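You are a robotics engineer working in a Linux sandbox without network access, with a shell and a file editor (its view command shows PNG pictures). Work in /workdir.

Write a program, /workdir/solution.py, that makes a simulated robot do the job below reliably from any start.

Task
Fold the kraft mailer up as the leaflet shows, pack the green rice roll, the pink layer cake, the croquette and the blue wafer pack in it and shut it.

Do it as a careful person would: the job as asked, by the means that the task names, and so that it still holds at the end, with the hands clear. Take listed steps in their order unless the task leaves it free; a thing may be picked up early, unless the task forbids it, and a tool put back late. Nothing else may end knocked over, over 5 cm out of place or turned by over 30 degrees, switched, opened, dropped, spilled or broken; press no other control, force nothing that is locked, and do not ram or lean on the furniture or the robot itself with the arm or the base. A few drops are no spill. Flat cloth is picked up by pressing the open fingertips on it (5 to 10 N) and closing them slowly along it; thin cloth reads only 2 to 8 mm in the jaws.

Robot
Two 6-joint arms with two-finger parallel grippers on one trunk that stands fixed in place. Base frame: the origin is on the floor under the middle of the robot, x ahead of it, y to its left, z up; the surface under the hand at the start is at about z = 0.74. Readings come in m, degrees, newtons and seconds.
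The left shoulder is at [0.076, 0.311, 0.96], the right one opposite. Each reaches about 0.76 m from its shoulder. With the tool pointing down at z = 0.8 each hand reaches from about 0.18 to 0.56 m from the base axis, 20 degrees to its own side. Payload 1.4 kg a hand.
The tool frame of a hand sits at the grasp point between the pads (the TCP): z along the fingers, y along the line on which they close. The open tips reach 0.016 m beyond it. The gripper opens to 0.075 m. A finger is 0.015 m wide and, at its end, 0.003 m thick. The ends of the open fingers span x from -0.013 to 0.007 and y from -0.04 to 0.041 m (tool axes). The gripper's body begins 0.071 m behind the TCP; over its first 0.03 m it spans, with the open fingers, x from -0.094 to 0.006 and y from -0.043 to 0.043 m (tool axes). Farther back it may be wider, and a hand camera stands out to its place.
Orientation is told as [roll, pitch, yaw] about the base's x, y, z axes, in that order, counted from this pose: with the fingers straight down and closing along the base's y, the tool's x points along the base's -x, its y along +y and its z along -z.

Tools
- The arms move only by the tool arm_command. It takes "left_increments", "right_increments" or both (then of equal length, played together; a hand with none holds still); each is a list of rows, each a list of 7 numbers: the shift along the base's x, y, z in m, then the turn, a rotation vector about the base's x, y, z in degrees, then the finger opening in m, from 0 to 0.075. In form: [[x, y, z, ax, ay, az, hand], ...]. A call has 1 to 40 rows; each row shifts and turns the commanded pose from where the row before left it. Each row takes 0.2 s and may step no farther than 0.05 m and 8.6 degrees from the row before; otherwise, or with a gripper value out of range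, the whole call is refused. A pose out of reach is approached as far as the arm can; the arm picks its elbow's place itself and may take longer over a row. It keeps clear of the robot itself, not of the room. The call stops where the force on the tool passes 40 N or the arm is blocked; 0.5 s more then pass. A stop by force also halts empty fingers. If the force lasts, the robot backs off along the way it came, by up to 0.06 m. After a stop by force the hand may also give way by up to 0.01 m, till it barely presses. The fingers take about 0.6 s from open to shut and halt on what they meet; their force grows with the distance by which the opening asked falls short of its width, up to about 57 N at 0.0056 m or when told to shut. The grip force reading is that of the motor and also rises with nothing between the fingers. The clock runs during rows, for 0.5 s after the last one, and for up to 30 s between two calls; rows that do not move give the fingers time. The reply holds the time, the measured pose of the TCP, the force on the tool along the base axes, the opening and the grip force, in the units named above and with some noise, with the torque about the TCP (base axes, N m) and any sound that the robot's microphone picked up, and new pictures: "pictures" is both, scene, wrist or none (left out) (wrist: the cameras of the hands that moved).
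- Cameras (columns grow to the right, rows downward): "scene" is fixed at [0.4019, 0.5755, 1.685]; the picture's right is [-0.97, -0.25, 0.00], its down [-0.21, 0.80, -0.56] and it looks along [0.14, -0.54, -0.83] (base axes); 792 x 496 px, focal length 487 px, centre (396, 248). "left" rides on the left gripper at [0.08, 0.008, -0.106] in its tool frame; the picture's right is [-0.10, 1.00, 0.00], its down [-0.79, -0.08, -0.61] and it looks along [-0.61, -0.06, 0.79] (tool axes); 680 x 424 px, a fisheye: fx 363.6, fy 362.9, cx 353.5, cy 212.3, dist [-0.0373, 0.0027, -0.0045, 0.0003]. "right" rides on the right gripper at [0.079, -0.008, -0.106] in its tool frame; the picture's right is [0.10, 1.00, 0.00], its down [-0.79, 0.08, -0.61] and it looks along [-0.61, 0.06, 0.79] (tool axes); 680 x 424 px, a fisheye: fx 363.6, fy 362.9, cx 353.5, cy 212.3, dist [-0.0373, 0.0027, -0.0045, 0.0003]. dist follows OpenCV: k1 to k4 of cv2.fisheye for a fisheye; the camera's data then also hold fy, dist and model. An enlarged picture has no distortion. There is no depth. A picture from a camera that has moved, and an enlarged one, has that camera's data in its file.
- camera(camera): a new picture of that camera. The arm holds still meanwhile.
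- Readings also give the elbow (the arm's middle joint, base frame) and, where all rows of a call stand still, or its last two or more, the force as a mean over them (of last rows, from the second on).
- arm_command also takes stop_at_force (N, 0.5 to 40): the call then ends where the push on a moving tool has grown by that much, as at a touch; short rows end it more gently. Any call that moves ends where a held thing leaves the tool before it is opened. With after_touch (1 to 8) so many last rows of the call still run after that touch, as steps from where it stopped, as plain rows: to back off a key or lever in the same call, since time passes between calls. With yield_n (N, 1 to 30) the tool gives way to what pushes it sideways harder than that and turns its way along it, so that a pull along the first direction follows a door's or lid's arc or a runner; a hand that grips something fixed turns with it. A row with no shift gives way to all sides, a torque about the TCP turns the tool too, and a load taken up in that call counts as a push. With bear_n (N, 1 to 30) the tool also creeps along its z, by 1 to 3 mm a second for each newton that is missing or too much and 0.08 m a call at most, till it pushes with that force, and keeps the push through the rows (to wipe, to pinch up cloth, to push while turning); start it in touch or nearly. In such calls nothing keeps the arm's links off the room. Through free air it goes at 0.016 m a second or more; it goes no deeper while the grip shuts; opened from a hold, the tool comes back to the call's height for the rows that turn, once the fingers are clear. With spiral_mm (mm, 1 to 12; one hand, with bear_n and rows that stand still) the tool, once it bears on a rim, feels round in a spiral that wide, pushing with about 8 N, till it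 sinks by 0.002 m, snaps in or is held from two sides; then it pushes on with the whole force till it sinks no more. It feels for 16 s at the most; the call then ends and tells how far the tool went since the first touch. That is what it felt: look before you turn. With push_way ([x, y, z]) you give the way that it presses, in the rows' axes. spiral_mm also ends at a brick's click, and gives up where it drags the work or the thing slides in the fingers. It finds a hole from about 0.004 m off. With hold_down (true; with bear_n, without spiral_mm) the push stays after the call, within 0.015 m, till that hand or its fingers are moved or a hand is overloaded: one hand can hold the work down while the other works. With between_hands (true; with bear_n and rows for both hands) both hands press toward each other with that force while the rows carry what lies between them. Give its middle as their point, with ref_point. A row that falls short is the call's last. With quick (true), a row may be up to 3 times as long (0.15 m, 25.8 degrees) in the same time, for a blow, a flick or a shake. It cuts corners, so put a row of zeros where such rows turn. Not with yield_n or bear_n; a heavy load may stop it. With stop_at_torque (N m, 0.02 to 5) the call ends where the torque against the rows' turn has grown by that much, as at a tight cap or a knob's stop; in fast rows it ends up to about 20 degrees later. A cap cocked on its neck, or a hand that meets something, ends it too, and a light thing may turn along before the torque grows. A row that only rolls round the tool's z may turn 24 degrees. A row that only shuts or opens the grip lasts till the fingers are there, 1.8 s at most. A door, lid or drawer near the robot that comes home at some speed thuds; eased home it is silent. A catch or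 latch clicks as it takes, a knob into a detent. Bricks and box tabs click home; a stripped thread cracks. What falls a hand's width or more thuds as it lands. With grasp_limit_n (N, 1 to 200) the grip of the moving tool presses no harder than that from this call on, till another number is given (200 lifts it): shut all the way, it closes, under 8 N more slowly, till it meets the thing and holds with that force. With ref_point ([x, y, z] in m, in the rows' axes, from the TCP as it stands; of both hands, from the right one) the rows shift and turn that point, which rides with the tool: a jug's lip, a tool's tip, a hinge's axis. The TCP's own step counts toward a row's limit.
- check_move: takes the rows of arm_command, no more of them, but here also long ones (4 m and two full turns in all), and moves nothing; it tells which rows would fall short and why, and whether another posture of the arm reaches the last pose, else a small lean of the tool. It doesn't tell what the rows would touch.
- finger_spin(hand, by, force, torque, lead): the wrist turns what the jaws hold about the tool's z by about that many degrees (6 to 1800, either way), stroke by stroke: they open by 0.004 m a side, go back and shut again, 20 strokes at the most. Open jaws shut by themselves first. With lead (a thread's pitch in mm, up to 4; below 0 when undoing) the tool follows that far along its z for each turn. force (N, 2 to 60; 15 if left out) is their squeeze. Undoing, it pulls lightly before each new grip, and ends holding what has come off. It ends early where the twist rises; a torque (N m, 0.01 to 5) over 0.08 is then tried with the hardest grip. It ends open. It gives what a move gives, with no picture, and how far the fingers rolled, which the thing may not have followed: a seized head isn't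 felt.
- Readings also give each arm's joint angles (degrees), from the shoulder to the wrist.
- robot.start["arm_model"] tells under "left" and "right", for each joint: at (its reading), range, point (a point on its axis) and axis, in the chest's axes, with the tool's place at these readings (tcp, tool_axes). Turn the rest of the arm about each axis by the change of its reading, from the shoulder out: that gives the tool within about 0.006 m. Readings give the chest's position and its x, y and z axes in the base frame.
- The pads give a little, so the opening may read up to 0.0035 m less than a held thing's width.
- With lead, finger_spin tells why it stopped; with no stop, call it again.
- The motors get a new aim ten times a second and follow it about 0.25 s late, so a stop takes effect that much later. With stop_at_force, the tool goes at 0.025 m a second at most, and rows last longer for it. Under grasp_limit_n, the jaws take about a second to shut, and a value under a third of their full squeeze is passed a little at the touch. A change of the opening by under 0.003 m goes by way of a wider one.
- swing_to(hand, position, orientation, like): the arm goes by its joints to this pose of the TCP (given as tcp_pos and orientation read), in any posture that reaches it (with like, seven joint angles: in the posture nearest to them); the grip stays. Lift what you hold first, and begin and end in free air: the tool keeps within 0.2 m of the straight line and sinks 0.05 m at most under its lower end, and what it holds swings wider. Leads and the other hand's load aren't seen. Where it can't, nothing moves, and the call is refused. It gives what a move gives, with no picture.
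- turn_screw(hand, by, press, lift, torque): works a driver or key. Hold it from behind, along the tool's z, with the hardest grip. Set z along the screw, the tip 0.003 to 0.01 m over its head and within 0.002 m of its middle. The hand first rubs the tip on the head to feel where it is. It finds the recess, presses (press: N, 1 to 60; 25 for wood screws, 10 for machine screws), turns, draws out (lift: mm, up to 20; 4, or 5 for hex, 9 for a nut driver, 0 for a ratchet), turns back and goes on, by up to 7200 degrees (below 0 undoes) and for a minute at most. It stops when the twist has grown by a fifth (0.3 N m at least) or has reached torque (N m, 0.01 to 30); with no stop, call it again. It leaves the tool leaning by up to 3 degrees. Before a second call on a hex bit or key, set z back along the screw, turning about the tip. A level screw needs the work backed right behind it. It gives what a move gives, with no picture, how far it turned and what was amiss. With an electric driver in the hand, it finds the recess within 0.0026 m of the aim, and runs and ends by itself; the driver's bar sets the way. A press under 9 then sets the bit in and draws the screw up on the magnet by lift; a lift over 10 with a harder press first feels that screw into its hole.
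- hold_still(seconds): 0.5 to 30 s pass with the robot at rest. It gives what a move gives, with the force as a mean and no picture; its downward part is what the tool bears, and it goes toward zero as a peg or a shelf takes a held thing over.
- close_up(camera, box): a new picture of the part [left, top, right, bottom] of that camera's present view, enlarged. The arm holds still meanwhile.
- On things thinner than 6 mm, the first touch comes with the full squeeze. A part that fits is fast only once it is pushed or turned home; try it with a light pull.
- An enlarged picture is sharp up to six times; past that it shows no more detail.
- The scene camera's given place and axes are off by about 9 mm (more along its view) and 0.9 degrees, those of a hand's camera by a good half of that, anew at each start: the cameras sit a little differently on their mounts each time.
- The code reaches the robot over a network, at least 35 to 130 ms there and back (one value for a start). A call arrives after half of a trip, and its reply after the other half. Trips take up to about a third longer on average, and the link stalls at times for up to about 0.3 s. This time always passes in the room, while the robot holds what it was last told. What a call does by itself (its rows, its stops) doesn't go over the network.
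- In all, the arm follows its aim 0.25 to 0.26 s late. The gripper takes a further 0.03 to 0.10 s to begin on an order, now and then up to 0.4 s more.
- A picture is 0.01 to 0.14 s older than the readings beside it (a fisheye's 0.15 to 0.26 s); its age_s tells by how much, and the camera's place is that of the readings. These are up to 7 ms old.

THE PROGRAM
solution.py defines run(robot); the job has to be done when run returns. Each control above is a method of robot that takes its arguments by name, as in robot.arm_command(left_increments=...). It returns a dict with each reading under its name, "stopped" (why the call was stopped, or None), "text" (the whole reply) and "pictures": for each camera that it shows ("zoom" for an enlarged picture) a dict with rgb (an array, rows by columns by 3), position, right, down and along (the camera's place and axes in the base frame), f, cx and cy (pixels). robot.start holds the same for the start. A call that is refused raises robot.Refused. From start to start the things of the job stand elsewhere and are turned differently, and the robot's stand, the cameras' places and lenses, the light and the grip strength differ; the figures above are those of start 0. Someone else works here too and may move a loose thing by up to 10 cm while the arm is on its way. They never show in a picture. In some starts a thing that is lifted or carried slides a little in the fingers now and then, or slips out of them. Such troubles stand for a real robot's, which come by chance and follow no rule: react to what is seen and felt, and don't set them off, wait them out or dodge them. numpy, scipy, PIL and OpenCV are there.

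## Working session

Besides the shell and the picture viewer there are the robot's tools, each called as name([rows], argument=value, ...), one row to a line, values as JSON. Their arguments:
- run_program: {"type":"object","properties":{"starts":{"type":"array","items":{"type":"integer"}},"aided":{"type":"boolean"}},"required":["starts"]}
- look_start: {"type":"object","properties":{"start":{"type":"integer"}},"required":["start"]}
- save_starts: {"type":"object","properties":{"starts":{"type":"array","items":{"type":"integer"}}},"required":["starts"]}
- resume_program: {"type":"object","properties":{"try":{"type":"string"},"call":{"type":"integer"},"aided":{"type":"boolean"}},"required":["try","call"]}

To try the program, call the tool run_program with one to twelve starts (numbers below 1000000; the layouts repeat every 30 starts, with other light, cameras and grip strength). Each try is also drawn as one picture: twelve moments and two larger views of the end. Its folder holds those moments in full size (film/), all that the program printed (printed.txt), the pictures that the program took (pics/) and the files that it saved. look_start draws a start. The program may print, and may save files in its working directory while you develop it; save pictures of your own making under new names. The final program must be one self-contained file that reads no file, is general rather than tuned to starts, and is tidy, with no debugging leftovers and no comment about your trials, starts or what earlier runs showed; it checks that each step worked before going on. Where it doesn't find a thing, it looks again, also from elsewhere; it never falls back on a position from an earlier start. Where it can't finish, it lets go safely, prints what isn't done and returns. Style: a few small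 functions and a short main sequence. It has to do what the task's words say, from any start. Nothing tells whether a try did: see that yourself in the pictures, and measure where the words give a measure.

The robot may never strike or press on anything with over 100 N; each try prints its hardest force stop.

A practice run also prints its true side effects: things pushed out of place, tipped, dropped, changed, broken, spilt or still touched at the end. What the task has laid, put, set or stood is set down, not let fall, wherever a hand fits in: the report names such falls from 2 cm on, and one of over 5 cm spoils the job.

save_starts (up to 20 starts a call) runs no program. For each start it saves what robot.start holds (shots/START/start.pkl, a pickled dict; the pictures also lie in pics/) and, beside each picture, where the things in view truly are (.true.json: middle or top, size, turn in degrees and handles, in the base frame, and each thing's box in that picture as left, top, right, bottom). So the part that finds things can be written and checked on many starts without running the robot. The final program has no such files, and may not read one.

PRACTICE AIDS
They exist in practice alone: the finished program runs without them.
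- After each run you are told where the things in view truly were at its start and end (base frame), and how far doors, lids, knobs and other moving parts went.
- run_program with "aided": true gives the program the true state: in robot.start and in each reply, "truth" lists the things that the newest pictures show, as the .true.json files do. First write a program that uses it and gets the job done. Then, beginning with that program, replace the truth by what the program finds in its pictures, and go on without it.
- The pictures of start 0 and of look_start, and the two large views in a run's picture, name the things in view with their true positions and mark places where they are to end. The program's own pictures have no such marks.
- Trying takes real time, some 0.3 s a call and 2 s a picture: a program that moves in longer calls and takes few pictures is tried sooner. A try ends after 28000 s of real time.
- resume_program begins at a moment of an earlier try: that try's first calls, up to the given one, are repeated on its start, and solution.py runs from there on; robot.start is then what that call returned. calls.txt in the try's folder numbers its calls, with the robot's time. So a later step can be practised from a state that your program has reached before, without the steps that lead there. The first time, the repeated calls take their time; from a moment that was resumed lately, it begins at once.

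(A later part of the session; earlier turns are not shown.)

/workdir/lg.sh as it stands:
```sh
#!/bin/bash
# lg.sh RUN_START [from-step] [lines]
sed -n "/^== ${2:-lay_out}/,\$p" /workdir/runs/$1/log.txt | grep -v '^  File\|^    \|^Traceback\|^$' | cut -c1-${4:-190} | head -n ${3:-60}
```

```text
truly, at the start (base frame, m): kraft mailer middle [0.462, -0.105, 0.741], turned -123.0 degrees; green rice roll middle [0.652, 0.244, 0.754], turned 35.0 degrees; kraft mailer inside top [0.465, -0.107, 0.742], turned -123.0 degrees; pink layer cake middle [0.611, 0.312, 0.754], turned 26.0 degrees; croquette middle [0.503, -0.493, 0.754], turned 1.0 degrees; blue wafer pack middle [0.498, -0.413, 0.753], turned 10.0 degrees; kraft mailer right inner wall middle [0.357, -0.262, 0.741], turned to 0.0 degrees (shut 90.0, open 0.0); kraft mailer right wall top middle [0.375, -0.235, 0.741], turned to 0.0 degrees (shut 90.0, open 0.0); kraft mailer right front ear middle [0.325, -0.153, 0.741], turned to -0.0 degrees (shut 90.0, open 0.0); kraft mailer right outer wall middle [0.394, -0.207, 0.741], turned to -0.0 degrees (shut 90.0, open 0.0); kraft mailer right back ear middle [0.471, -0.249, 0.741], turned to 0.0 degrees (shut 90.0, open 0.0); kraft mailer front wall middle [0.388, -0.056, 0.741], turned to 0.0 degrees (shut 90.0, open 0.0); kraft mailer back wall middle [0.536, -0.154, 0.741], turned to -0.0 degrees (shut 90.0, open 0.0); kraft mailer right lid wing middle [0.551, -0.292, 0.741], turned to 0.0 degrees (shut 90.0, open 0.0); snack tray middle [0.5, -0.453, 0.745], turned 4.0 degrees; kraft mailer lid middle [0.609, -0.202, 0.741], turned to 0.0 degrees (shut 90.0, open 0.0)
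truly, at the end (base frame, m): kraft mailer middle [0.436, -0.105, 0.741], turned -95.0 degrees; green rice roll middle [0.652, 0.244, 0.754], turned 35.0 degrees; kraft mailer inside top [0.44, -0.105, 0.742], turned -95.0 degrees; pink layer cake middle [0.611, 0.312, 0.754], turned 26.0 degrees; croquette middle [0.503, -0.493, 0.754], turned 1.0 degrees; blue wafer pack middle [0.498, -0.413, 0.753], turned 10.0 degrees; kraft mailer right lid wing middle [0.519, -0.22, 0.856], turned to 0.7 degrees (shut 90.0, open 0.0); kraft mailer right inner wall middle [0.418, -0.293, 0.741], turned to -0.0 degrees (shut 90.0, open 0.0); kraft mailer left front ear middle [0.372, 0.017, 0.765], turned to 0.3 degrees (shut 90.0, open 0.0); kraft mailer right front ear middle [0.35, -0.212, 0.765], turned to 0.3 degrees (shut 90.0, open 0.0); kraft mailer right wall top middle [0.421, -0.26, 0.741], turned to -0.1 degrees (shut 90.0, open 0.0); kraft mailer left inner wall middle [0.454, 0.084, 0.741], turned to -0.1 degrees (shut 90.0, open 0.0); kraft mailer left wall top middle [0.45, 0.051, 0.741], turned to -0.0 degrees (shut 90.0, open 0.0); kraft mailer right outer wall middle [0.424, -0.227, 0.741], turned to 0.3 degrees (shut 90.0, open 0.0); kraft mailer left lid wing middle [0.538, -0.007, 0.856], turned to 0.8 degrees (shut 90.0, open 0.0); kraft mailer right back ear middle [0.492, -0.226, 0.769], turned to -0.9 degrees (shut 90.0, open 0.0)
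truly, parts that move: kraft mailer right inner wall turns from 90 (shut) to 0 (open) degrees: 0 at the start, -0.1 to 0 on the way, -0 at the end; kraft mailer right wall top turns from 90 (shut) to 0 (open) degrees: 0 at the start, -0.2 to 0 on the way, -0.1 at the end; kraft mailer right front ear turns from 90 (shut) to 0 (open) degrees: -0 at the start, -0 to 0.4 on the way, 0.3 at the end; kraft mailer right outer wall turns from 90 (shut) to 0 (open) degrees: -0 at the start, -0.6 to 0.6 on the way, 0.3 at the end; kraft mailer right back ear turns from 90 (shut) to 0 (open) degrees: 0 at the start, -12.7 to 0.7 on the way, -0.9 at the end; kraft mailer front wall turns from 90 (shut) to 0 (open) degrees: 0 at the start, 0 to 89 on the way, 53.3 at the end; kraft mailer back wall turns from 90 (shut) to 0 (open) degrees: -0 at the start, -0 to 144.3 on the way, 73.1 at the end; kraft mailer right lid wing turns from 90 (shut) to 0 (open) degrees: 0 at the start, 0 to 0.9 on the way, 0.7 at the end
FAILED raise_front a hand was stopped on its way

start 34: the program ran to its end; ended at 345 s after 194 calls; force stops 1, the hardest at 40 N; side effects: none; picture: runs/092_start34/film.png
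truly, at the start (base frame, m): kraft mailer middle [0.509, -0.027, 0.741], turned 101.0 degrees; green rice roll middle [0.351, 0.265, 0.754], turned -37.0 degrees; kraft mailer inside top [0.505, -0.028, 0.742], turned 101.0 degrees; pink layer cake middle [0.403, 0.326, 0.754], turned -46.0 degrees; croquette middle [0.375, -0.527, 0.754], turned -72.0 degrees; blue wafer pack middle [0.45, -0.499, 0.753], turned -63.0 degrees; kraft mailer left lid wing middle [0.355, -0.166, 0.741], turned to 0.0 degrees (shut 90.0, open 0.0); kraft mailer tuck flap middle [0.253, -0.078, 0.741], turned to -0.0 degrees (shut 90.0, open 0.0); snack tray middle [0.377, 0.296, 0.745], turned -41.0 degrees; kraft mailer lid middle [0.336, -0.061, 0.741], turned to 0.0 degrees (shut 90.0, open 0.0); kraft mailer left back ear middle [0.446, -0.157, 0.741], turned to 0.0 degrees (shut 90.0, open 0.0); guava juice bottle middle [0.4, 0.74, 0.794], turned -115.0 degrees; kraft mailer back wall middle [0.422, -0.044, 0.741], turned to -0.0 degrees (shut 90.0, open 0.0); kraft mailer right lid wing middle [0.313, 0.043, 0.741], turned to 0.0 degrees (shut 90.0, open 0.0); kraft mailer left outer wall middle [0.533, -0.148, 0.741], turned to -0.0 degrees (shut 90.0, open 0.0); kraft mailer left wall top middle [0.54, -0.18, 0.741], turned to 0.0 degrees (shut 90.0, open 0.0)
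truly, at the end (base frame, m): kraft mailer middle [0.429, -0.084, 0.741], turned -90.0 degrees; green rice roll middle [0.351, 0.265, 0.754], turned -37.0 degrees; kraft mailer inside top [0.433, -0.084, 0.742], turned -90.0 degrees; pink layer cake middle [0.403, 0.326, 0.754], turned -46.0 degrees; croquette middle [0.375, -0.527, 0.754], turned -72.0 degrees; blue wafer pack middle [0.45, -0.499, 0.753], turned -63.0 degrees; kraft mailer right lid wing middle [0.519, -0.19, 0.857], turned to 0.8 degrees (shut 90.0, open 0.0); kraft mailer left front ear middle [0.353, 0.031, 0.765], turned to 0.3 degrees (shut 90.0, open 0.0); kraft mailer left inner wall middle [0.428, 0.106, 0.741], turned to -0.0 degrees (shut 90.0, open 0.0); kraft mailer right front ear middle [0.354, -0.199, 0.765], turned to 0.2 degrees (shut 90.0, open 0.0); kraft mailer right inner wall middle [0.43, -0.273, 0.741], turned to -0.0 degrees (shut 90.0, open 0.0); snack tray middle [0.377, 0.296, 0.745], turned -41.0 degrees; kraft mailer left lid wing middle [0.518, 0.024, 0.857], turned to 0.7 degrees (shut 90.0, open 0.0); kraft mailer left wall top middle [0.428, 0.073, 0.741], turned to -0.0 degrees (shut 90.0, open 0.0); kraft mailer right wall top middle [0.43, -0.24, 0.741], turned to -0.1 degrees (shut 90.0, open 0.0); kraft mailer right outer wall middle [0.43, -0.207, 0.741], turned to 0.0 degrees (shut 90.0, open 0.0)
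truly, parts that move: kraft mailer left lid wing turns from 90 (shut) to 0 (open) degrees: 0 at the start, 0 to 1 on the way, 0.7 at the end; kraft mailer tuck flap turns from 90 (shut) to 0 (open) degrees: -0 at the start, -0.4 to 1.5 on the way, -0.4 at the end; kraft mailer lid turns from 90 (shut) to 0 (open) degrees: 0 at the start, -5.9 to 5.5 on the way, 0 at the end; kraft mailer left back ear turns from 90 (shut) to 0 (open) degrees: 0 at the start, -12.1 to 0.5 on the way, -1.1 at the end; kraft mailer back wall turns from 90 (shut) to 0 (open) degrees: -0 at the start, -0 to 144 on the way, 74.7 at the end; kraft mailer right lid wing turns from 90 (shut) to 0 (open) degrees: 0 at the start, 0 to 1.1 on the way, 0.8 at the end; kraft mailer left outer wall turns from 90 (shut) to 0 (open) degrees: -0 at the start, -0 to 0.7 on the way, 0 at the end; kraft mailer left wall top turns from 90 (shut) to 0 (open) degrees: 0 at the start, 0 to 0 on the way, -0 at the end
FAILED raise_front a hand was stopped on its way

start 50: the program ran to its end; ended at 331 s after 192 calls; force stops 3, the hardest at 40 N; side effects: none; picture: runs/092_start50/film.png
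truly, at the start (base frame, m): kraft mailer middle [0.558, -0.081, 0.741], turned 134.0 degrees; green rice roll middle [0.528, 0.333, 0.754], turned 151.0 degrees; kraft mailer inside top [0.555, -0.084, 0.742], turned 134.0 degrees; pink layer cake middle [0.484, 0.266, 0.754], turned 142.0 degrees; croquette middle [0.556, -0.425, 0.754], turned 146.0 degrees; blue wafer pack middle [0.515, -0.494, 0.753], turned 155.0 degrees; kraft mailer right lid wing middle [0.355, -0.127, 0.741], turned to 0.0 degrees (shut 90.0, open 0.0); kraft mailer tuck flap middle [0.369, -0.262, 0.741], turned to -0.0 degrees (shut 90.0, open 0.0); kraft mailer lid middle [0.43, -0.204, 0.741], turned to 0.0 degrees (shut 90.0, open 0.0); kraft mailer right back ear middle [0.415, -0.059, 0.741], turned to 0.0 degrees (shut 90.0, open 0.0); kraft mailer back wall middle [0.493, -0.143, 0.741], turned to -0.0 degrees (shut 90.0, open 0.0); kraft mailer left lid wing middle [0.503, -0.282, 0.741], turned to 0.0 degrees (shut 90.0, open 0.0); kraft mailer right inner wall middle [0.427, 0.055, 0.741], turned to 0.0 degrees (shut 90.0, open 0.0); kraft mailer left back ear middle [0.574, -0.225, 0.741], turned to 0.0 degrees (shut 90.0, open 0.0); kraft mailer right outer wall middle [0.473, 0.008, 0.741], turned to -0.0 degrees (shut 90.0, open 0.0); kraft mailer right wall top middle [0.45, 0.032, 0.741], turned to 0.0 degrees (shut 90.0, open 0.0)
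truly, at the end (base frame, m): kraft mailer middle [0.441, -0.085, 0.741], turned -86.0 degrees; green rice roll middle [0.528, 0.333, 0.754], turned 151.0 degrees; kraft mailer inside top [0.445, -0.085, 0.742], turned -86.0 degrees; pink layer cake middle [0.484, 0.266, 0.754], turned 142.0 degrees; croquette middle [0.556, -0.425, 0.754], turned 146.0 degrees; blue wafer pack middle [0.515, -0.494, 0.753], turned 155.0 degrees; kraft mailer left inner wall middle [0.428, 0.104, 0.741], turned to -0.0 degrees (shut 90.0, open 0.0); kraft mailer left front ear middle [0.359, 0.025, 0.765], turned to 0.3 degrees (shut 90.0, open 0.0); kraft mailer left lid wing middle [0.518, 0.028, 0.858], turned to 0.4 degrees (shut 90.0, open 0.0); kraft mailer right front ear middle [0.374, -0.205, 0.765], turned to 0.2 degrees (shut 90.0, open 0.0); kraft mailer left wall top middle [0.43, 0.071, 0.741], turned to 0.0 degrees (shut 90.0, open 0.0); kraft mailer right lid wing middle [0.533, -0.186, 0.858], turned to 0.4 degrees (shut 90.0, open 0.0); kraft mailer right inner wall middle [0.454, -0.274, 0.741], turned to 0.0 degrees (shut 90.0, open 0.0); kraft mailer left outer wall middle [0.432, 0.038, 0.741], turned to 0.0 degrees (shut 90.0, open 0.0); kraft mailer right wall top middle [0.451, -0.241, 0.741], turned to -0.1 degrees (shut 90.0, open 0.0); kraft mailer left back ear middle [0.501, 0.034, 0.769], turned to -9.4 degrees (shut 90.0, open 0.0)
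truly, parts that move: kraft mailer right lid wing turns from 90 (shut) to 0 (open) degrees: 0 at the start, 0 to 0.9 on the way, 0.4 at the end; kraft mailer tuck flap turns from 90 (shut) to 0 (open) degrees: -0 at the start, -0.4 to 1.8 on the way, -0.4 at the end; kraft mailer lid turns from 90 (shut) to 0 (open) degrees: 0 at the start, -10.4 to 5.7 on the way, 0.1 at the end; kraft mailer right back ear turns from 90 (shut) to 0 (open) degrees: 0 at the start, -21.8 to 0.6 on the way, -9.4 at the end; kraft mailer back wall turns from 90 (shut) to 0 (open) degrees: -0 at the start, -1 to 147.1 on the way, 76.9 at the end; kraft mailer left lid wing turns from 90 (shut) to 0 (open) degrees: 0 at the start, 0 to 1.3 on the way, 0.4 at the end; kraft mailer right inner wall turns from 90 (shut) to 0 (open) degrees: 0 at the start, 0 to 0 on the way, 0 at the end; kraft mailer left back ear turns from 90 (shut) to 0 (open) degrees: 0 at the start, -21.8 to 1 on the way, -9.4 at the end
FAILED raise_front a hand was stopped on its way

start 46: the program ran to its end; ended at 324 s after 194 calls; force stops 3, the hardest at 40 N; side effects: none; picture: runs/092_start46/film.png
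truly, at the start (base frame, m): kraft mailer middle [0.461, 0.118, 0.741], turned -96.0 degrees; green rice roll middle [0.657, 0.424, 0.754], turned 68.0 degrees; kraft mailer inside top [0.465, 0.118, 0.742], turned -96.0 degrees; pink layer cake middle [0.585, 0.459, 0.754], turned 59.0 degrees; croquette middle [0.535, -0.36, 0.754], turned 32.0 degrees; blue wafer pack middle [0.49, -0.294, 0.753], turned 41.0 degrees; kraft mailer left front ear middle [0.385, 0.241, 0.741], turned to -0.0 degrees (shut 90.0, open 0.0); kraft mailer front wall middle [0.373, 0.127, 0.741], turned to 0.0 degrees (shut 90.0, open 0.0); kraft mailer left outer wall middle [0.473, 0.24, 0.741], turned to -0.0 degrees (shut 90.0, open 0.0); kraft mailer left wall top middle [0.476, 0.274, 0.741], turned to 0.0 degrees (shut 90.0, open 0.0); kraft mailer right front ear middle [0.362, 0.012, 0.741], turned to -0.0 degrees (shut 90.0, open 0.0); kraft mailer left inner wall middle [0.479, 0.306, 0.741], turned to 0.0 degrees (shut 90.0, open 0.0); snack tray middle [0.512, -0.327, 0.745], turned 35.0 degrees; kraft mailer left back ear middle [0.559, 0.224, 0.741], turned to 0.0 degrees (shut 90.0, open 0.0); kraft mailer right outer wall middle [0.449, -0.004, 0.741], turned to -0.0 degrees (shut 90.0, open 0.0); kraft mailer back wall middle [0.549, 0.109, 0.741], turned to -0.0 degrees (shut 90.0, open 0.0)
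truly, at the end (base frame, m): kraft mailer middle [0.44, 0.06, 0.741], turned -94.0 degrees; green rice roll middle [0.657, 0.424, 0.754], turned 68.0 degrees; kraft mailer inside top [0.444, 0.059, 0.742], turned -94.0 degrees; pink layer cake middle [0.585, 0.459, 0.754], turned 59.0 degrees; croquette middle [0.535, -0.36, 0.754], turned 32.0 degrees; blue wafer pack middle [0.49, -0.294, 0.753], turned 41.0 degrees; kraft mailer right inner wall middle [0.426, -0.129, 0.741], turned to -0.0 degrees (shut 90.0, open 0.0); kraft mailer left front ear middle [0.374, 0.18, 0.765], turned to 0.0 degrees (shut 90.0, open 0.0); kraft mailer right front ear middle [0.357, -0.05, 0.765], turned to 0.2 degrees (shut 90.0, open 0.0); kraft mailer right lid wing middle [0.525, -0.054, 0.856], turned to 0.8 degrees (shut 90.0, open 0.0); kraft mailer right wall top middle [0.429, -0.096, 0.741], turned to -0.0 degrees (shut 90.0, open 0.0); kraft mailer left inner wall middle [0.454, 0.248, 0.741], turned to -0.0 degrees (shut 90.0, open 0.0); kraft mailer left lid wing middle [0.54, 0.159, 0.856], turned to 0.6 degrees (shut 90.0, open 0.0); kraft mailer left wall top middle [0.451, 0.215, 0.741], turned to 0.0 degrees (shut 90.0, open 0.0); kraft mailer right outer wall middle [0.431, -0.063, 0.741], turned to 0.0 degrees (shut 90.0, open 0.0); kraft mailer left outer wall middle [0.449, 0.182, 0.741], turned to 0.0 degrees (shut 90.0, open 0.0)
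truly, parts that move: kraft mailer left front ear turns from 90 (shut) to 0 (open) degrees: -0 at the start, -0.1 to 0.2 on the way, 0 at the end; kraft mailer front wall turns from 90 (shut) to 0 (open) degrees: 0 at the start, 0 to 89.4 on the way, 55.7 at the end; kraft mailer left outer wall turns from 90 (shut) to 0 (open) degrees: -0 at the start, -0 to 0.9 on the way, 0 at the end; kraft mailer left wall top turns from 90 (shut) to 0 (open) degrees: 0 at the start, -0.2 to 0 on the way, 0 at the end; kraft mailer right front ear turns from 90 (shut) to 0 (open) degrees: -0 at the start, -0 to 0.2 on the way, 0.2 at the end; kraft mailer left inner wall turns from 90 (shut) to 0 (open) degrees: 0 at the start, -0.1 to 0 on the way, -0 at the end; kraft mailer left back ear turns from 90 (shut) to 0 (open) degrees: 0 at the start, -12 to 0.7 on the way, -0.8 at the end; kraft mailer right outer wall turns from 90 (shut) to 0 (open) degrees: -0 at the start, -0.1 to 0.6 on the way, 0 at the end
FAILED raise_front a hand was stopped on its way
```

```bash
cd /workdir; ls; wc -l src/*.py; ./lg.sh 092_start30 raise_front 40 220
```

```text
__pycache__
chk.py
dev.py
hist.py
kin.py
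lg.sh
lib.py
mont.py
ov.sh
pics
reach.py
rooms.py
rp.py
rr.py
runs
shots
solution.py
src
start0
t1.py
t10.py
t11.py
t12.py
t13.py
t14.py
t15.py
t16.py
t17.py
t2.py
t3.py
t4.py
t5.py
t6.py
t7.py
t8.py
t9.py
tmp
tools.py
vis0.py
  138 src/a_geom.py
  138 src/b_card.py
  259 src/c_belief.py
  222 src/d_rig.py
   55 src/e_find.py
   73 src/f_flat.py
  277 src/g_walls.py
  181 src/h_sides.py
  247 src/i_pack.py
  132 src/j_lid.py
   48 src/k_main.py
 1770 total
== raise_front 122
125 l112 0.99 E(451,3,-76) T-E(9,1,-0) front 41/41
take left front [-2.3 -3.3  0.7]
131 r185 1.00 E(422,4,-90) T-E(9,0,-0) front 89/90
  ! 136 stopped in row 9 (right hand): the force on the tool passed its limit at 40 N (the reading 
RETRY raise_front a hand was stopped on its way
146 l202 r159 s156 0.64>0.79 JUMP {'x': 8, 'y': 8, 'yaw': -9, 'front': -23, 'back': -8} E(437,10,-97) T-E(9,-3,-1)
149 l74 0.99 E(436,10,-98) T-E(10,-3,-0) front 52/52 back 76/76
take left front [-1.2  5.4  1.5]
155 r203 0.99 E(422,2,-89) T-E(9,-3,-1) front 89/90
  ! 159 stopped in row 5 (right hand): the force on the tool passed its limit at 42 N (the reading 
RETRY raise_front a hand was stopped on its way
169 l190 r150 s155 0.78>0.89 JUMP {'front': -38} E(423,6,-92) T-E(9,-3,-1)
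172 l88 0.99 E(423,6,-93) T-E(9,-3,-0) front 52/52
take left front [-1.3  1.   0.7]
178 r201 0.99 E(420,-1,-90) T-E(8,-4,-0) tilt1 front 90/90
  ! 183 stopped in row 8 (right hand): the force on the tool passed its limit at 40 N (the reading 
RETRY raise_front a hand was stopped on its way
193 l197 r155 s149 0.82>0.92 JUMP {'front': -38} E(431,11,-93) T-E(9,-4,-1)
FAILED a hand was stopped on its way
```

```bash
cd /workdir; cat src/g_walls.py
```

```text
# ---------------------------------------------------------------- front and back wall

class Hinge:
    """Places and directions about a crease whose flap points `out` when flat and `up` when folded square."""

    def __init__(self, point, out, up=UP):
        self.point, self.out, self.up = point, out, up

    def way(self, degrees):
        return self.out * np.cos(np.radians(degrees)) + self.up * np.sin(np.radians(degrees))

    def at(self, degrees, lever, behind=0.0):
        """The place so many mm from the crease along a flap at this angle, and so many behind the flap."""
        return self.point + (lever * self.way(degrees) + behind * self.way(degrees - 90)) / 1000


def scoop(rig, name, hinge, length, angle):
    """Catch the edge of a flap that lies flat with one finger's pad, and raise the flap by an angle.

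    A try that slips off still leaves the edge a little off the table, so that the next one gets under it.
    """
    hand, gap, force = rig.hands[name], 0.066, 5.0

    def pad(point, lean, push=np.zeros(3)):
        axes = tool_axes(leaning(hinge.out, lean), np.cross(UP, hinge.out) * SIDE[name])
        return point - hinge.way(-lean) * gap / 2, axes, gap, push

    def beside(off, z, lean, forward=0.0, down=0.0):
        return pad(hinge.at(0, length + off, -z), lean, -forward * hinge.out - down * UP)

    def catch(lean):
        return [beside(off, z, lean, forward, down) for off, z, forward, down in (
            (9, 10, 0, 0), (9, 5, 0, 0), (9, 1, 0, 0), (9, -1, 0, 2), (6, -1, 2, 3), (2, -1, 4, 3), (-2, -1, force, 3),
            (-2, -1, force, 3), (0, -1, force, 2), (0, -1, force, 0))]

    rig.move({name: [beside(12, 80, 5), beside(12, 12, 5)]}, speed=0.045)
    rig.move({name: catch(4) + [beside(0, 1, 4, force), beside(0, 3, 4, force), beside(0, 3, 4), beside(12, 4, 4)]})
    for lean in (4, 4, 2, 2, 6, 6, 4, 4):
        rig.move({name: catch(lean)})
        before = hand.pose()[0] + hinge.way(-lean) * gap / 2
        rig.move({name: [beside(0, z, lean + more, force) for z, more in ((1, 0), (3, 0), (4, 5), (5, 12), (6, 18))]})
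        flown = (before - hand.pose()[0] - hinge.way(-lean - 18) * gap / 2) @ hinge.out
        log('scoop', round(1000 * flown))  #D
        if flown < 0.009:
            break
        rig.move({name: [beside(0, 12, lean)]})
    first = np.degrees(10 / length)
    rig.move({name: [pad(hinge.at(first, length), 38, -force * hinge.out)]
              + [pad(hinge.at(a, length - 15), 38, hinge.way(a + 90) * 150 / length - forward * hinge.out)
                 for a, forward in zip(np.linspace(2 * first, angle, 5), (force, 4, 2, 2, 2))]}, speed=0.02)
    rig.wait(3)
    rig.move({name: [pad(hinge.at(angle - 15, length - 15), 38), pad(hinge.at(angle - 20, length + 25), 38)]})


def sweep(rig, name, hinge, stations):
    """Push a wall round its crease with the shut fingers, through stations of angle, lever and lean."""
    path = []
    for a, b in zip(stations, stations[1:]):
        for angle, lever, lean in np.linspace(a, b, 2 + int(abs(b[0] - a[0]) / 10))[bool(path):]:
            axes = tool_axes(leaning(hinge.out, lean), np.cross(UP, hinge.out) * SIDE[name])
            push = hinge.way(angle + 90) * np.interp(angle, [20, 60, 135], [0, 130, 190]) / lever
            path.append((hinge.at(angle, lever, 3), axes, 0.0, push))
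    rig.move({name: path}, speed=0.025)


class Hold:
    """One hand's pinch on a panel, by which it bends that panel's creases and holds or moves the whole box.

    The point and the directions of the wrist and of the hand camera are given in the flat blank.
    """

    def __init__(self, rig, name, panel, point, wrist, camera, clear=70):
        self.rig, self.name, self.panel, self.clear = rig, name, panel, clear
        self.point, self.wrist, self.camera = np.r_[point, 0.0][:3], unit([*wrist, 0]), unit([*camera, 0])

    def pose(self, card, off=0.0):
        R = card.R[NAMES.index(self.panel)]
        return card.on(self.panel, *(self.point + off * self.wrist)), tool_axes(R @ self.wrist, R @ self.camera)

    def held(self):
        return self.rig.holds.get(self.name) == self.panel

    def take(self):
        """Pinch the panel, unless the hand has it already."""
        rig, name = self.rig, self.name
        if not self.held():
            rig.travel({name: (*self.pose(rig.belief.card(), self.clear), 0.04)})
            card = rig.look(name)
            tip, axes = self.pose(card)
            rig.move({name: [(*self.pose(card, self.clear), 0.04), (tip, axes, 0.04)]}, speed=0.02)
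            log('take', name, self.panel, 1000 * (rig.hands[name].pose()[0] - tip) @ axes)  #D
            if (tip - rig.hands[name].pose()[0]) @ axes[:, 2] > 0.01:
                raise Failed(f'the {name} fingers landed on an edge')
            rig.move({name: [(None, None, 0.02), (None, None, 0.01), (None, None, 0.0)]}, rest=2)
            if rig.hands[name].opening < 0.00055:
                raise Failed(f'the {name} hand missed the panel that it was to pinch')
            rig.holds[name] = self.panel
        return self

    def lead(self, end, lift=0.0, force=3.0):
        """Move the hand as its panel moves when the mailer goes over to another state."""
        belief, pose = self.rig.belief, self.rig.riding(self.name, self.panel)
        path = [(*pose(Card(state)), -force * UP) for state in np.linspace(belief.x[belief.CARD], end, 7)]
        if lift:
            tip = path[-1][0]
            path = ([(tip + UP * lift, axes, 0.0) for tip, axes, _, _ in path[:1] + path]
                    + [(tip + UP * z, None, None) for z in np.linspace(lift, 0, 5)[1:]]
                    + [(tip, None, None, -share * force * UP) for share in (0.5, 1.0)])
        self.rig.move({self.name: path[1:]}, speed=0.02, turning=6)

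    def bend(self, angles, force=3.0):
        belief = self.rig.belief
        end = belief.x.copy()
        end[[belief.index(crease) for crease in angles]] = np.radians(list(angles.values()))
        self.lead(end[belief.CARD], force=force)
        for crease, angle in angles.items():
            belief.expect(crease, angle, 3)
        belief.loosen(3, 1.5)

    def carry(self, x, y, yaw, lift=0.012):
        belief = self.rig.belief
        end = belief.x[belief.CARD].copy()
        end[:3] = x, y, end[2] + np.radians(wrap(yaw - np.degrees(end[2])))
        self.lead(end, lift)
        belief.x[belief.CARD] = end
        belief.loosen(5, 3)

    def roll(self, degrees, force=3.0):
        """Tip the box by so much about its edge on this hand's side."""
        card = self.rig.belief.card()
        (tip, axes), edge = self.rig.hands[self.name].aim, card.at(-SIDE[self.name] * 92, 0, 0)
        R = spin(card.way(0, -SIDE[self.name]), degrees)
        self.rig.move({self.name: [(edge + R @ (tip - edge), R @ axes, 0.0, -force * UP)]}, turning=4)

    def release(self):
        if self.held():
            tip, axes = self.rig.hands[self.name].aim
            self.rig.holds[self.name] = None
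            self.rig.move({self.name: [(None, None, width) for width in (0.004, 0.008, 0.014, 0.022, 0.03)]
                           + [(tip - (self.clear + 10) / 1000 * axes[:, 2], None, None)]})
            self.rig.belief.loosen(3, 1.5)


def front_hold(rig, name):
    u = -SIDE[name]
    return Hold(rig, name, 'front', (u * 59, -100), (u * 0.53, -1), (u, 0))


def flatten_front(rig, name, force):
    """With the outer finger of the hand that pinches it, press the front wall down and let it rise again.

    Returns whether the wall went nearly flat.
    """
    card, hand, gap = rig.belief.card(), rig.hands[name], 0.04
    hinge = Hinge(card.at(-SIDE[name] * 64, -58, 0.8), card.way(0, -1))
    axes = tool_axes(slanted(card, name, 29, 25), card.way(-SIDE[name], 0))
    across = axes[:, 1] * np.sign(axes[:, 1] @ card.way(0, 1)) * gap / 2

    def pad(angle, push=0.0, down=0.0, lever=48):
        return hinge.at(angle, lever, 2) + across, axes, gap, push * hinge.way(angle + 90) - down * UP

    rig.holds[name] = None
    rig.move({name: [pad(88), pad(100, 2, 1), pad(115, 3, 2), pad(130, 4, 2), pad(145, 7, 2), pad(155, force - 2),
                     pad(163, force)]}, speed=0.015)
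    rig.wait(8)
    peek(rig, name)  #D
    _, ahead, higher = card.local(hand.pose()[0]) - card.local(hand.aim[0])
    rig.move({name: [pad(145, 4), pad(130), pad(115), pad(100), pad(92), (pad(92)[0] - 0.07 * axes[:, 2], None, None)]})
    rig.belief.loosen(3, 1.5)
    if ahead < -12:
        raise Failed('the finger slid off the front wall')
    rig.belief.expect('front', 98, 6)
    for side in 'LR':
        rig.belief.expect('front ear ' + side, -40, 8)
    return higher < 5


def crease_front(rig):
    """While one hand holds the base down, the other lifts the front wall off the table."""
    card, name, holder, side = rig.belief.card(), rig.front_hand, rig.lid_hand, SIDE[rig.lid_hand]
    rig.press_on(holder, card.at(30 * side, 15, 1.6), tool_axes(leaning(card.way(0, 1), 45), card.way(-side, 0)), 20)
    card = rig.look(name)
    for _ in range(4):
        if card.angle['front'] < 25:
            scoop(rig, name, Hinge(card.at(30 * side, -58, 0.8), card.way(0, -1)), 61, 74)
            rig.belief.expect('front', 25, 12)
            card = rig.look(name, unsure=['front'])
    if card.angle['front'] < 25:
        raise Failed('the front wall could not be lifted off the table')
    rig.move({name: [(card.at(30 * side, -130, 90), None, None)]})
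    rig.lift_off(holder)
    rig.belief.expect('front', card.angle['front'] - 6, 5)


def get_under_lid(rig):
    """One hand presses the front wall down, which tips the blank up, and the other slides its fingers under the lid."""
    card, name, tipper, side = rig.belief.card(), rig.lid_hand, rig.front_hand, SIDE[rig.lid_hand]
    axes = tool_axes(leaning(card.way(0, -1), 15), card.way(-side, 0))
    rig.travel({name: (card.at(0, 330, 90), tool_axes(leaning(card.way(0, 1), 55), card.way(-side, 0)), 0.0),
                tipper: (card.at(0, -80, 90), axes, 0.0)})
    card = rig.look(*HANDS, mm=4)
    front, back = (Hinge(card.at(0, v * 58, 0.8), card.way(0, v)) for v in (-1, 1))
    under, flat = max(4, card.angle['back'] - 12), card.angle['back'] < 16
    arc = [(front.at(angle, 42, -1), None, None) for angle in np.linspace(card.angle['front'] + 20, 0, 8)]
    sweep(rig, name, back, [(under + 12, 275, 55), (under, 265, 55)])
    if flat:
        rig.move({tipper: arc + [(None, None, None, -2 * UP)]}, speed=0.02)
    peek(rig, tipper)  #D
    sweep(rig, name, back, [(under, 265, 55), (under, 205, 55)])
    if flat:
        rig.move({tipper: arc[::-1] + [(card.at(0, -70, 90), None, None)]}, speed=0.02)
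    return under


def raise_back(rig):
    """While one hand holds the base down, the other bends the back wall over until it will stay upright."""
    name, holder, side = rig.lid_hand, rig.front_hand, SIDE[rig.lid_hand]
    under, card = get_under_lid(rig), rig.belief.card()
    rig.press_on(holder, card.at(0, -28, 1.6), tool_axes(leaning(card.way(0, -1), 45), card.way(-side, 0)), 20)
    rig.belief.expect('back', under + 4, 4)
    card = rig.look(*HANDS, mm=5)
    hinge = Hinge(card.at(0, 58, 0.8), card.way(0, 1))
    sweep(rig, name, hinge, [(under, 205, 55), (max(under, 55), 210, 55), (70, 170, 55), (75, 45, 50), (120, 45, 30),
                             (153, 45, 22)])
    rig.wait(15)
    peek(rig, name)  #D
    sweep(rig, name, hinge, [(153, 45, 22), (70, 45, 35), (55, 80, 45)])
    for crease, angle in (('back', 82), ('lid', 0), ('back ear L', -6), ('back ear R', -6)):
        rig.belief.expect(crease, angle, 6)
    rig.move({name: [(card.at(0, 200, 120), None, None)]}, speed=0.045)
    rig.travel({name: (card.at(-60 * side, 290, 240), tool_axes(UP, side * LEFT), 0.075)})
    rig.lift_off(holder, 0.05)
    if rig.look(*HANDS, unsure=['back']).angle['back'] < 68:
        raise Failed('the back wall did not stay up')


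def turn_round(rig):
    """Carry the mailer round by its front wall, so that this wall faces the robot."""
    name, side = rig.front_hand, SIDE[rig.lid_hand]
    x, y, bearing = rig.station(0.25, 0.42)
    yaw = bearing - 90 + 15 * side
    hold = Hold(rig, name, 'front', (40 * side, -100), (0, -1), (-side, 0)).take()
    hold.bend({'front': 88})
    rig.wait(4)
    hold.bend({'front': 78})
    hold.carry(x + 0.015, y, yaw)
    rig.look(rig.lid_hand)
    hold.bend({'front': 56})
    hold.carry(x + 0.015 + 0.2 * abs(y), y, yaw, lift=0)
    hold.release()
    rig.belief.expect('front', 50, 8)
    rig.park(name)
    if abs(wrap(rig.look(*HANDS, mm=6, unsure=['front', 'back']).yaw - yaw)) > 25:
        raise Failed('the mailer could not be turned round')


def raise_front(rig):
    """Square the mailer and bend its front wall so far that it stands upright by itself."""
    name, holder, side = rig.lid_hand, rig.front_hand, SIDE[rig.lid_hand]
    x, y, bearing = rig.station(0.25, 0.42)
    hold = front_hold(rig, name).take()
    hold.bend({'front': 90})
    hold.carry(x, y, bearing - 90)
    card = rig.look(holder, unsure=['front', 'back'])
    if not card.near(x, y, bearing - 90):
        raise Failed('the mailer could not be set square')
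    rig.press_on(holder, card.at(40 * side, 26, 1.6), tool_axes(slanted(card, holder, 38, 18), card.way(side, 0)), 25)
    for force in (15, 19, 23):
        hold.take()
        if flatten_front(rig, name, force):
            break
    rig.lift_off(holder)
    rig.park(*HANDS)
    if rig.look(*HANDS, unsure=['front']).angle['front'] < 85:
        raise Failed('the front wall did not stay up')
```

```bash
cd /workdir; cat src/d_rig.py
```

```text
# ---------------------------------------------------------------- moving

class Hand:
    """One arm's readings and the pose that it was last told."""
    LAG = np.radians([0.18, 0.45, 0.42, 0.35, 0.22, 0.22])
    STIFFNESS = np.array([80.0, 80.0, 80.0, 40.0, 12.0, 15.0])
    push = np.zeros(3)

    def __init__(self, name, belief, reply):
        self.name, self.belief, self.chain = name, belief, belief.chains[name]
        self.sense = np.zeros(6)
        self.read(reply)
        self.told_opening = float(np.clip(self.opening, 0, 0.075))
        self.settle()

    def read(self, reply):
        self.q = np.radians(reply[self.name + '_joint angles'])[Chain.JOINTS]
        self.tcp = np.array(reply[self.name + '_tcp_pos'])
        self.tool = Rotation.from_euler('xyz', reply[self.name + '_orientation'], degrees=True).as_matrix() @ DOWN
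        self.force = np.array(reply[self.name + '_wrist_force'])  #D
        self.opening, self.squeeze = reply[self.name + '_gripper_width'], reply[self.name + '_grip_force']

    def settle(self):
        """Take it that the arm has been told to stay where it is."""
        self.told, self.push = (self.tcp, self.tool), np.zeros(3)
        self.aim = self.pose()
        self.aim_q = self.q + self.belief.joint_error(self.name, self.posture())

    def take_back(self, rows, metres, degrees):
        """The first of these last rows fell short by so much and the others were not played. Returns the way lost."""
        goal, (p, R) = self.told[0], self.told
        for row in np.array(rows)[:0:-1]:
            p, R = p - row[:3], turn(-np.radians(row[3:6])) @ R
        self.settle()
        self.told = p - metres * unit(rows[0][:3]), turn(-np.radians(degrees) * unit(rows[0][3:6])) @ R
        return np.linalg.norm(goal - self.told[0])

    def posture(self):
        return np.array([self.q, self.sense])

    def pose(self):
        """Where the point between the fingertips truly is, and the tool's axes."""
        R, t = self.belief.correction(self.name, self.posture())
        return R @ (self.tcp + TIP * self.tool[:, 2]) + t, R @ self.tool

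    def reaches(self, tip, R, stretch=0.495):
        """Whether the arm takes this pose with some play left in its joints and the wrist no farther out than so."""
        q, miss = self.chain.inverse(tip - TIP * R[:, 2], R, self.chain.zero)
        points = self.chain.forward(q)[2]
        spare = np.minimum(q - self.chain.limits[:, 0], self.chain.limits[:, 1] - q).min()
        return miss < 1e-3 and spare > 0.07 and np.linalg.norm(points[3] - points[1]) < stretch

    def within_reach(self, tip, R, stretch=0.475):
        """These axes, leaned towards the shoulder as far as the arm needs to reach tip with a bent elbow."""
        across = np.cross(UP, self.chain.points[1] - tip)
        leaned = (spin(across, lean) @ R for lean in range(0, 66, 3))
        return next((axes for axes in leaned if self.reaches(tip, axes, stretch)), R)

    def steer(self, tip, R, push):
        """The TCP pose to ask for so that the fingertips truly come to tip and push there with a force."""
        q, miss = self.chain.inverse(tip - TIP * R[:, 2], R, self.aim_q)
        if miss > 0.08:
            raise Failed(f'the {self.name} hand cannot reach where it is needed')
        self.sense = np.clip(self.sense + (q - self.aim_q) / np.radians(0.25), -1, 1)
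        self.aim, self.aim_q, self.push = (tip, R), q, push
        self.miss = miss  #D
        lean = push @ self.chain.jacobian(q, tip)[:3] / self.STIFFNESS
        q = q - self.belief.joint_error(self.name, np.array([q, self.sense])) + self.sense * self.LAG + lean
        return self.chain.forward(np.clip(q, *self.chain.limits.T))[:2]

    def row(self, tip, R, opening, push):
        """The row of arm_command that takes the hand there from where it was last told to be."""
        p, R = self.steer(tip, R, push)
        shift, angle = p - self.told[0], np.degrees(rotvec(R @ self.told[1].T))
        cut = min(1.0, 0.049 / (np.linalg.norm(shift) + 1e-9), 8.5 / (np.linalg.norm(angle) + 1e-9))
        self.told = (self.told[0] + cut * shift, turn(np.radians(cut * angle)) @ self.told[1])
        self.told_opening = float(np.clip(opening, 0, 0.075))
        return [*map(float, cut * shift), *map(float, cut * angle), self.told_opening]


class Rig:
    """The robot, moved by where its fingertips are truly to go."""
    clicks = 0
    moving = False

    def __init__(self, robot):
        self.robot = robot
        start = robot.start
        self.belief = Belief({h: Chain(start['arm_model'][h], np.array(start['chest position'])) for h in HANDS})
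        self.hands = {h: Hand(h, self.belief, start) for h in HANDS}
        self.gains = {camera: white_balance(picture) for camera, picture in start['pictures'].items()}
        self.holds, self.packed, self.strokes_back = {}, set(), []
        self.room = (-0.3, 0.3)
        self.lid_hand, self.front_hand = HANDS

    def station(self, half, reach):
        """The x, y and bearing of the place nearest the robot's middle that has so much free table to each side."""
        right, left = self.room
        half = min(half, (left - right) / 2)
        y = np.clip(0.0, right + half, left - half)
        return reach - y * y, y, 95 * y

    def wait(self, seconds):
        self.take(self.robot.hold_still(seconds=seconds))
        self.moving = False

    def take(self, reply):
        for hand in self.hands.values():
            hand.read(reply)
        self.reply = reply  #D
        self.clicks += sum(line.count('click') for line in reply['text'].split('\n') if line.startswith('heard'))
        return reply

    def picture(self, camera):
        """A new picture, taken with the arms at rest since a picture is older than the readings beside it."""
        if self.moving:
            self.wait(0.5)
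        picture = dict(self.robot.camera(camera=camera)['pictures'][camera], camera=camera)
        picture['rgb'] = np.clip(picture['rgb'] * self.gains[camera] + 0.5, 0, 255).astype(np.uint8)
        if camera in HANDS:
            picture['posture'] = self.hands[camera].posture()
        return picture

    def plan(self, goals, speed, turning):
        """The rows, played together, that lead each named hand straight to its (tip, axes, opening, push)."""
        legs, count = {}, 1
        for name, goal in goals.items():
            hand = self.hands[name]
            tip, R, opening, push = (*goal, np.zeros(3))[:4]
            tip, R = hand.aim[0] if tip is None else tip, hand.aim[1] if R is None else R
            swing = rotvec(R @ hand.aim[1].T)
            shift = tip - TIP * R[:, 2] - hand.aim[0] + TIP * hand.aim[1][:, 2]
            count = max(count, np.linalg.norm(shift) / speed, np.degrees(np.linalg.norm(swing)) / turning,
                        np.linalg.norm(push - hand.push) / 5.0)
            legs[name] = (*hand.aim, hand.told_opening, hand.push, tip, swing,
                          hand.told_opening if opening is None else opening, push)
        return [{name: self.hands[name].row(tip0 + s * (tip - tip0), turn(s * swing) @ R0,
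                                            opening0 + s * (opening - opening0), push0 + s * (push - push0))
                 for name, (tip0, R0, opening0, push0, tip, swing, opening, push) in legs.items()}
                for s in np.linspace(0, 1, 1 + int(np.ceil(count - 1e-6)))[1:]]

    def move(self, paths, speed=0.03, turning=7.5, rest=0, **options):
        """Lead each named hand through its list of (tip, axes, opening, push); None keeps what it had.

        The lists are played together. speed and turning are the most for one row.
        """
        rows, legs, before = [], [], {name: dict(vars(self.hands[name])) for name in paths}
        try:
            for k in range(max(len(path) for path in paths.values())):
                rows += self.plan({name: path[min(k, len(path) - 1)] for name, path in paths.items()}, speed, turning)
                legs += [k] * (len(rows) - len(legs))
        except Failed:
            for name in paths:
                vars(self.hands[name]).update(before[name])
            raise
        rows += [{name: [0.0] * 6 + row[6:] for name, row in rows[-1].items()}] * rest
        self.moving = True
        for first in range(0, len(rows), 40):
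            chunk = {name + '_increments': [row[name] for row in rows[first:first + 40]] for name in paths}
            reply = self.take(self.robot.arm_command(**chunk, pictures='none', **options))
            short = re.findall(r'(left|right) hand out of reach.*?row (\d+).*?short by ([\d.]+) m and ([\d.]+)', reply['text'])
            if not reply['stopped'] and not short:
                continue
            last = first + int(re.search(r'row (\d+)|$', reply['stopped'] or 'row ' + short[0][1]).group(1) or 1) - 1
            leg = legs[min(last, len(legs) - 1)]
            for name in paths:
                self.hands[name].told_opening = rows[last][name][6]
            if reply['stopped']:
                for hand in self.hands.values():
                    hand.settle()
                if 'left the tool' not in reply['stopped']:
                    raise Failed('a hand was stopped on its way')
            else:
                leg, lost = leg + 1, {name: (float(m), float(degrees)) for name, _, m, degrees in short}
                off = max(self.hands[name].take_back([row[name] for row in rows[last:]], *lost.get(name, (0, 0)))
                          for name in paths)
                if leg > legs[-1]:
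                    if off > 0.035:
                        raise Failed('a hand could not get to where it is needed')
                    return
            return self.move({name: path[min(leg, len(path) - 1):] for name, path in paths.items()},
                             speed, turning, rest, **options)

    def travel(self, goals):
        """Go straight through free air to a (tip, axes, opening) each, turning the way that the joints allow."""
        paths = {}
        for name, (tip, R, opening) in goals.items():
            hand = self.hands[name]
            q = hand.chain.inverse(tip - TIP * R[:, 2], R, hand.chain.zero)[0]
            count = 1 + int(np.abs(q - hand.aim_q).max() / np.radians(60))
            paths[name] = [(hand.aim[0] + s * (tip - hand.aim[0]), hand.chain.forward(hand.aim_q + s * (q - hand.aim_q))[1],
                            opening) for s in np.arange(1, count) / count] + [(tip, R, opening)]
        self.move(paths, speed=0.045)

    def look(self, *cameras, mm=2.0, unsure=()):
        """Bring the belief up to date with new pictures, and return the mailer as it now is."""
        self.belief.loosen(mm, mm / 2)
        self.belief.update([self.picture(camera) for camera in cameras], unsure)
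        return self.belief.card()

    def park(self, *names):
        """Raise hands beside the mailer, with their cameras on it."""
        y = self.belief.card().origin[1]
        self.travel({name: (np.array([0.36, y + SIDE[name] * 0.25, 0.95]), tool_axes(UP, SIDE[name] * LEFT), 0.075)
                     for name in names})

    def press_on(self, name, point, axes, force):
        """Set a hand's shut fingertips down on a point and keep them pressing there."""
        self.travel({name: (point + UP * 0.1, axes, 0.0)})
        self.move({name: [(point + UP * 0.012, None, None)]}, speed=0.045)
        self.move({name: [(point - UP * 0.006, None, None)]}, speed=0.004)
        self.move({name: [(point, None, None, -force * UP)]})

    def lift_off(self, name, height=0.1):
        tip = self.hands[name].pose()[0]
        self.move({name: [(tip, None, None), (tip + UP * height, None, None)]}, speed=0.04)

    def riding(self, name, panel):
        """A function that gives, for any state of the mailer, the hand's pose if it keeps its place on a panel."""
        card, k, (tip, axes) = self.belief.card(), NAMES.index(panel), self.hands[name].aim
        tip, axes = (tip - card.t[k]) @ card.R[k], card.R[k].T @ axes
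        return lambda card: (card.R[k] @ tip + card.t[k], card.R[k] @ axes, 0.0)
```

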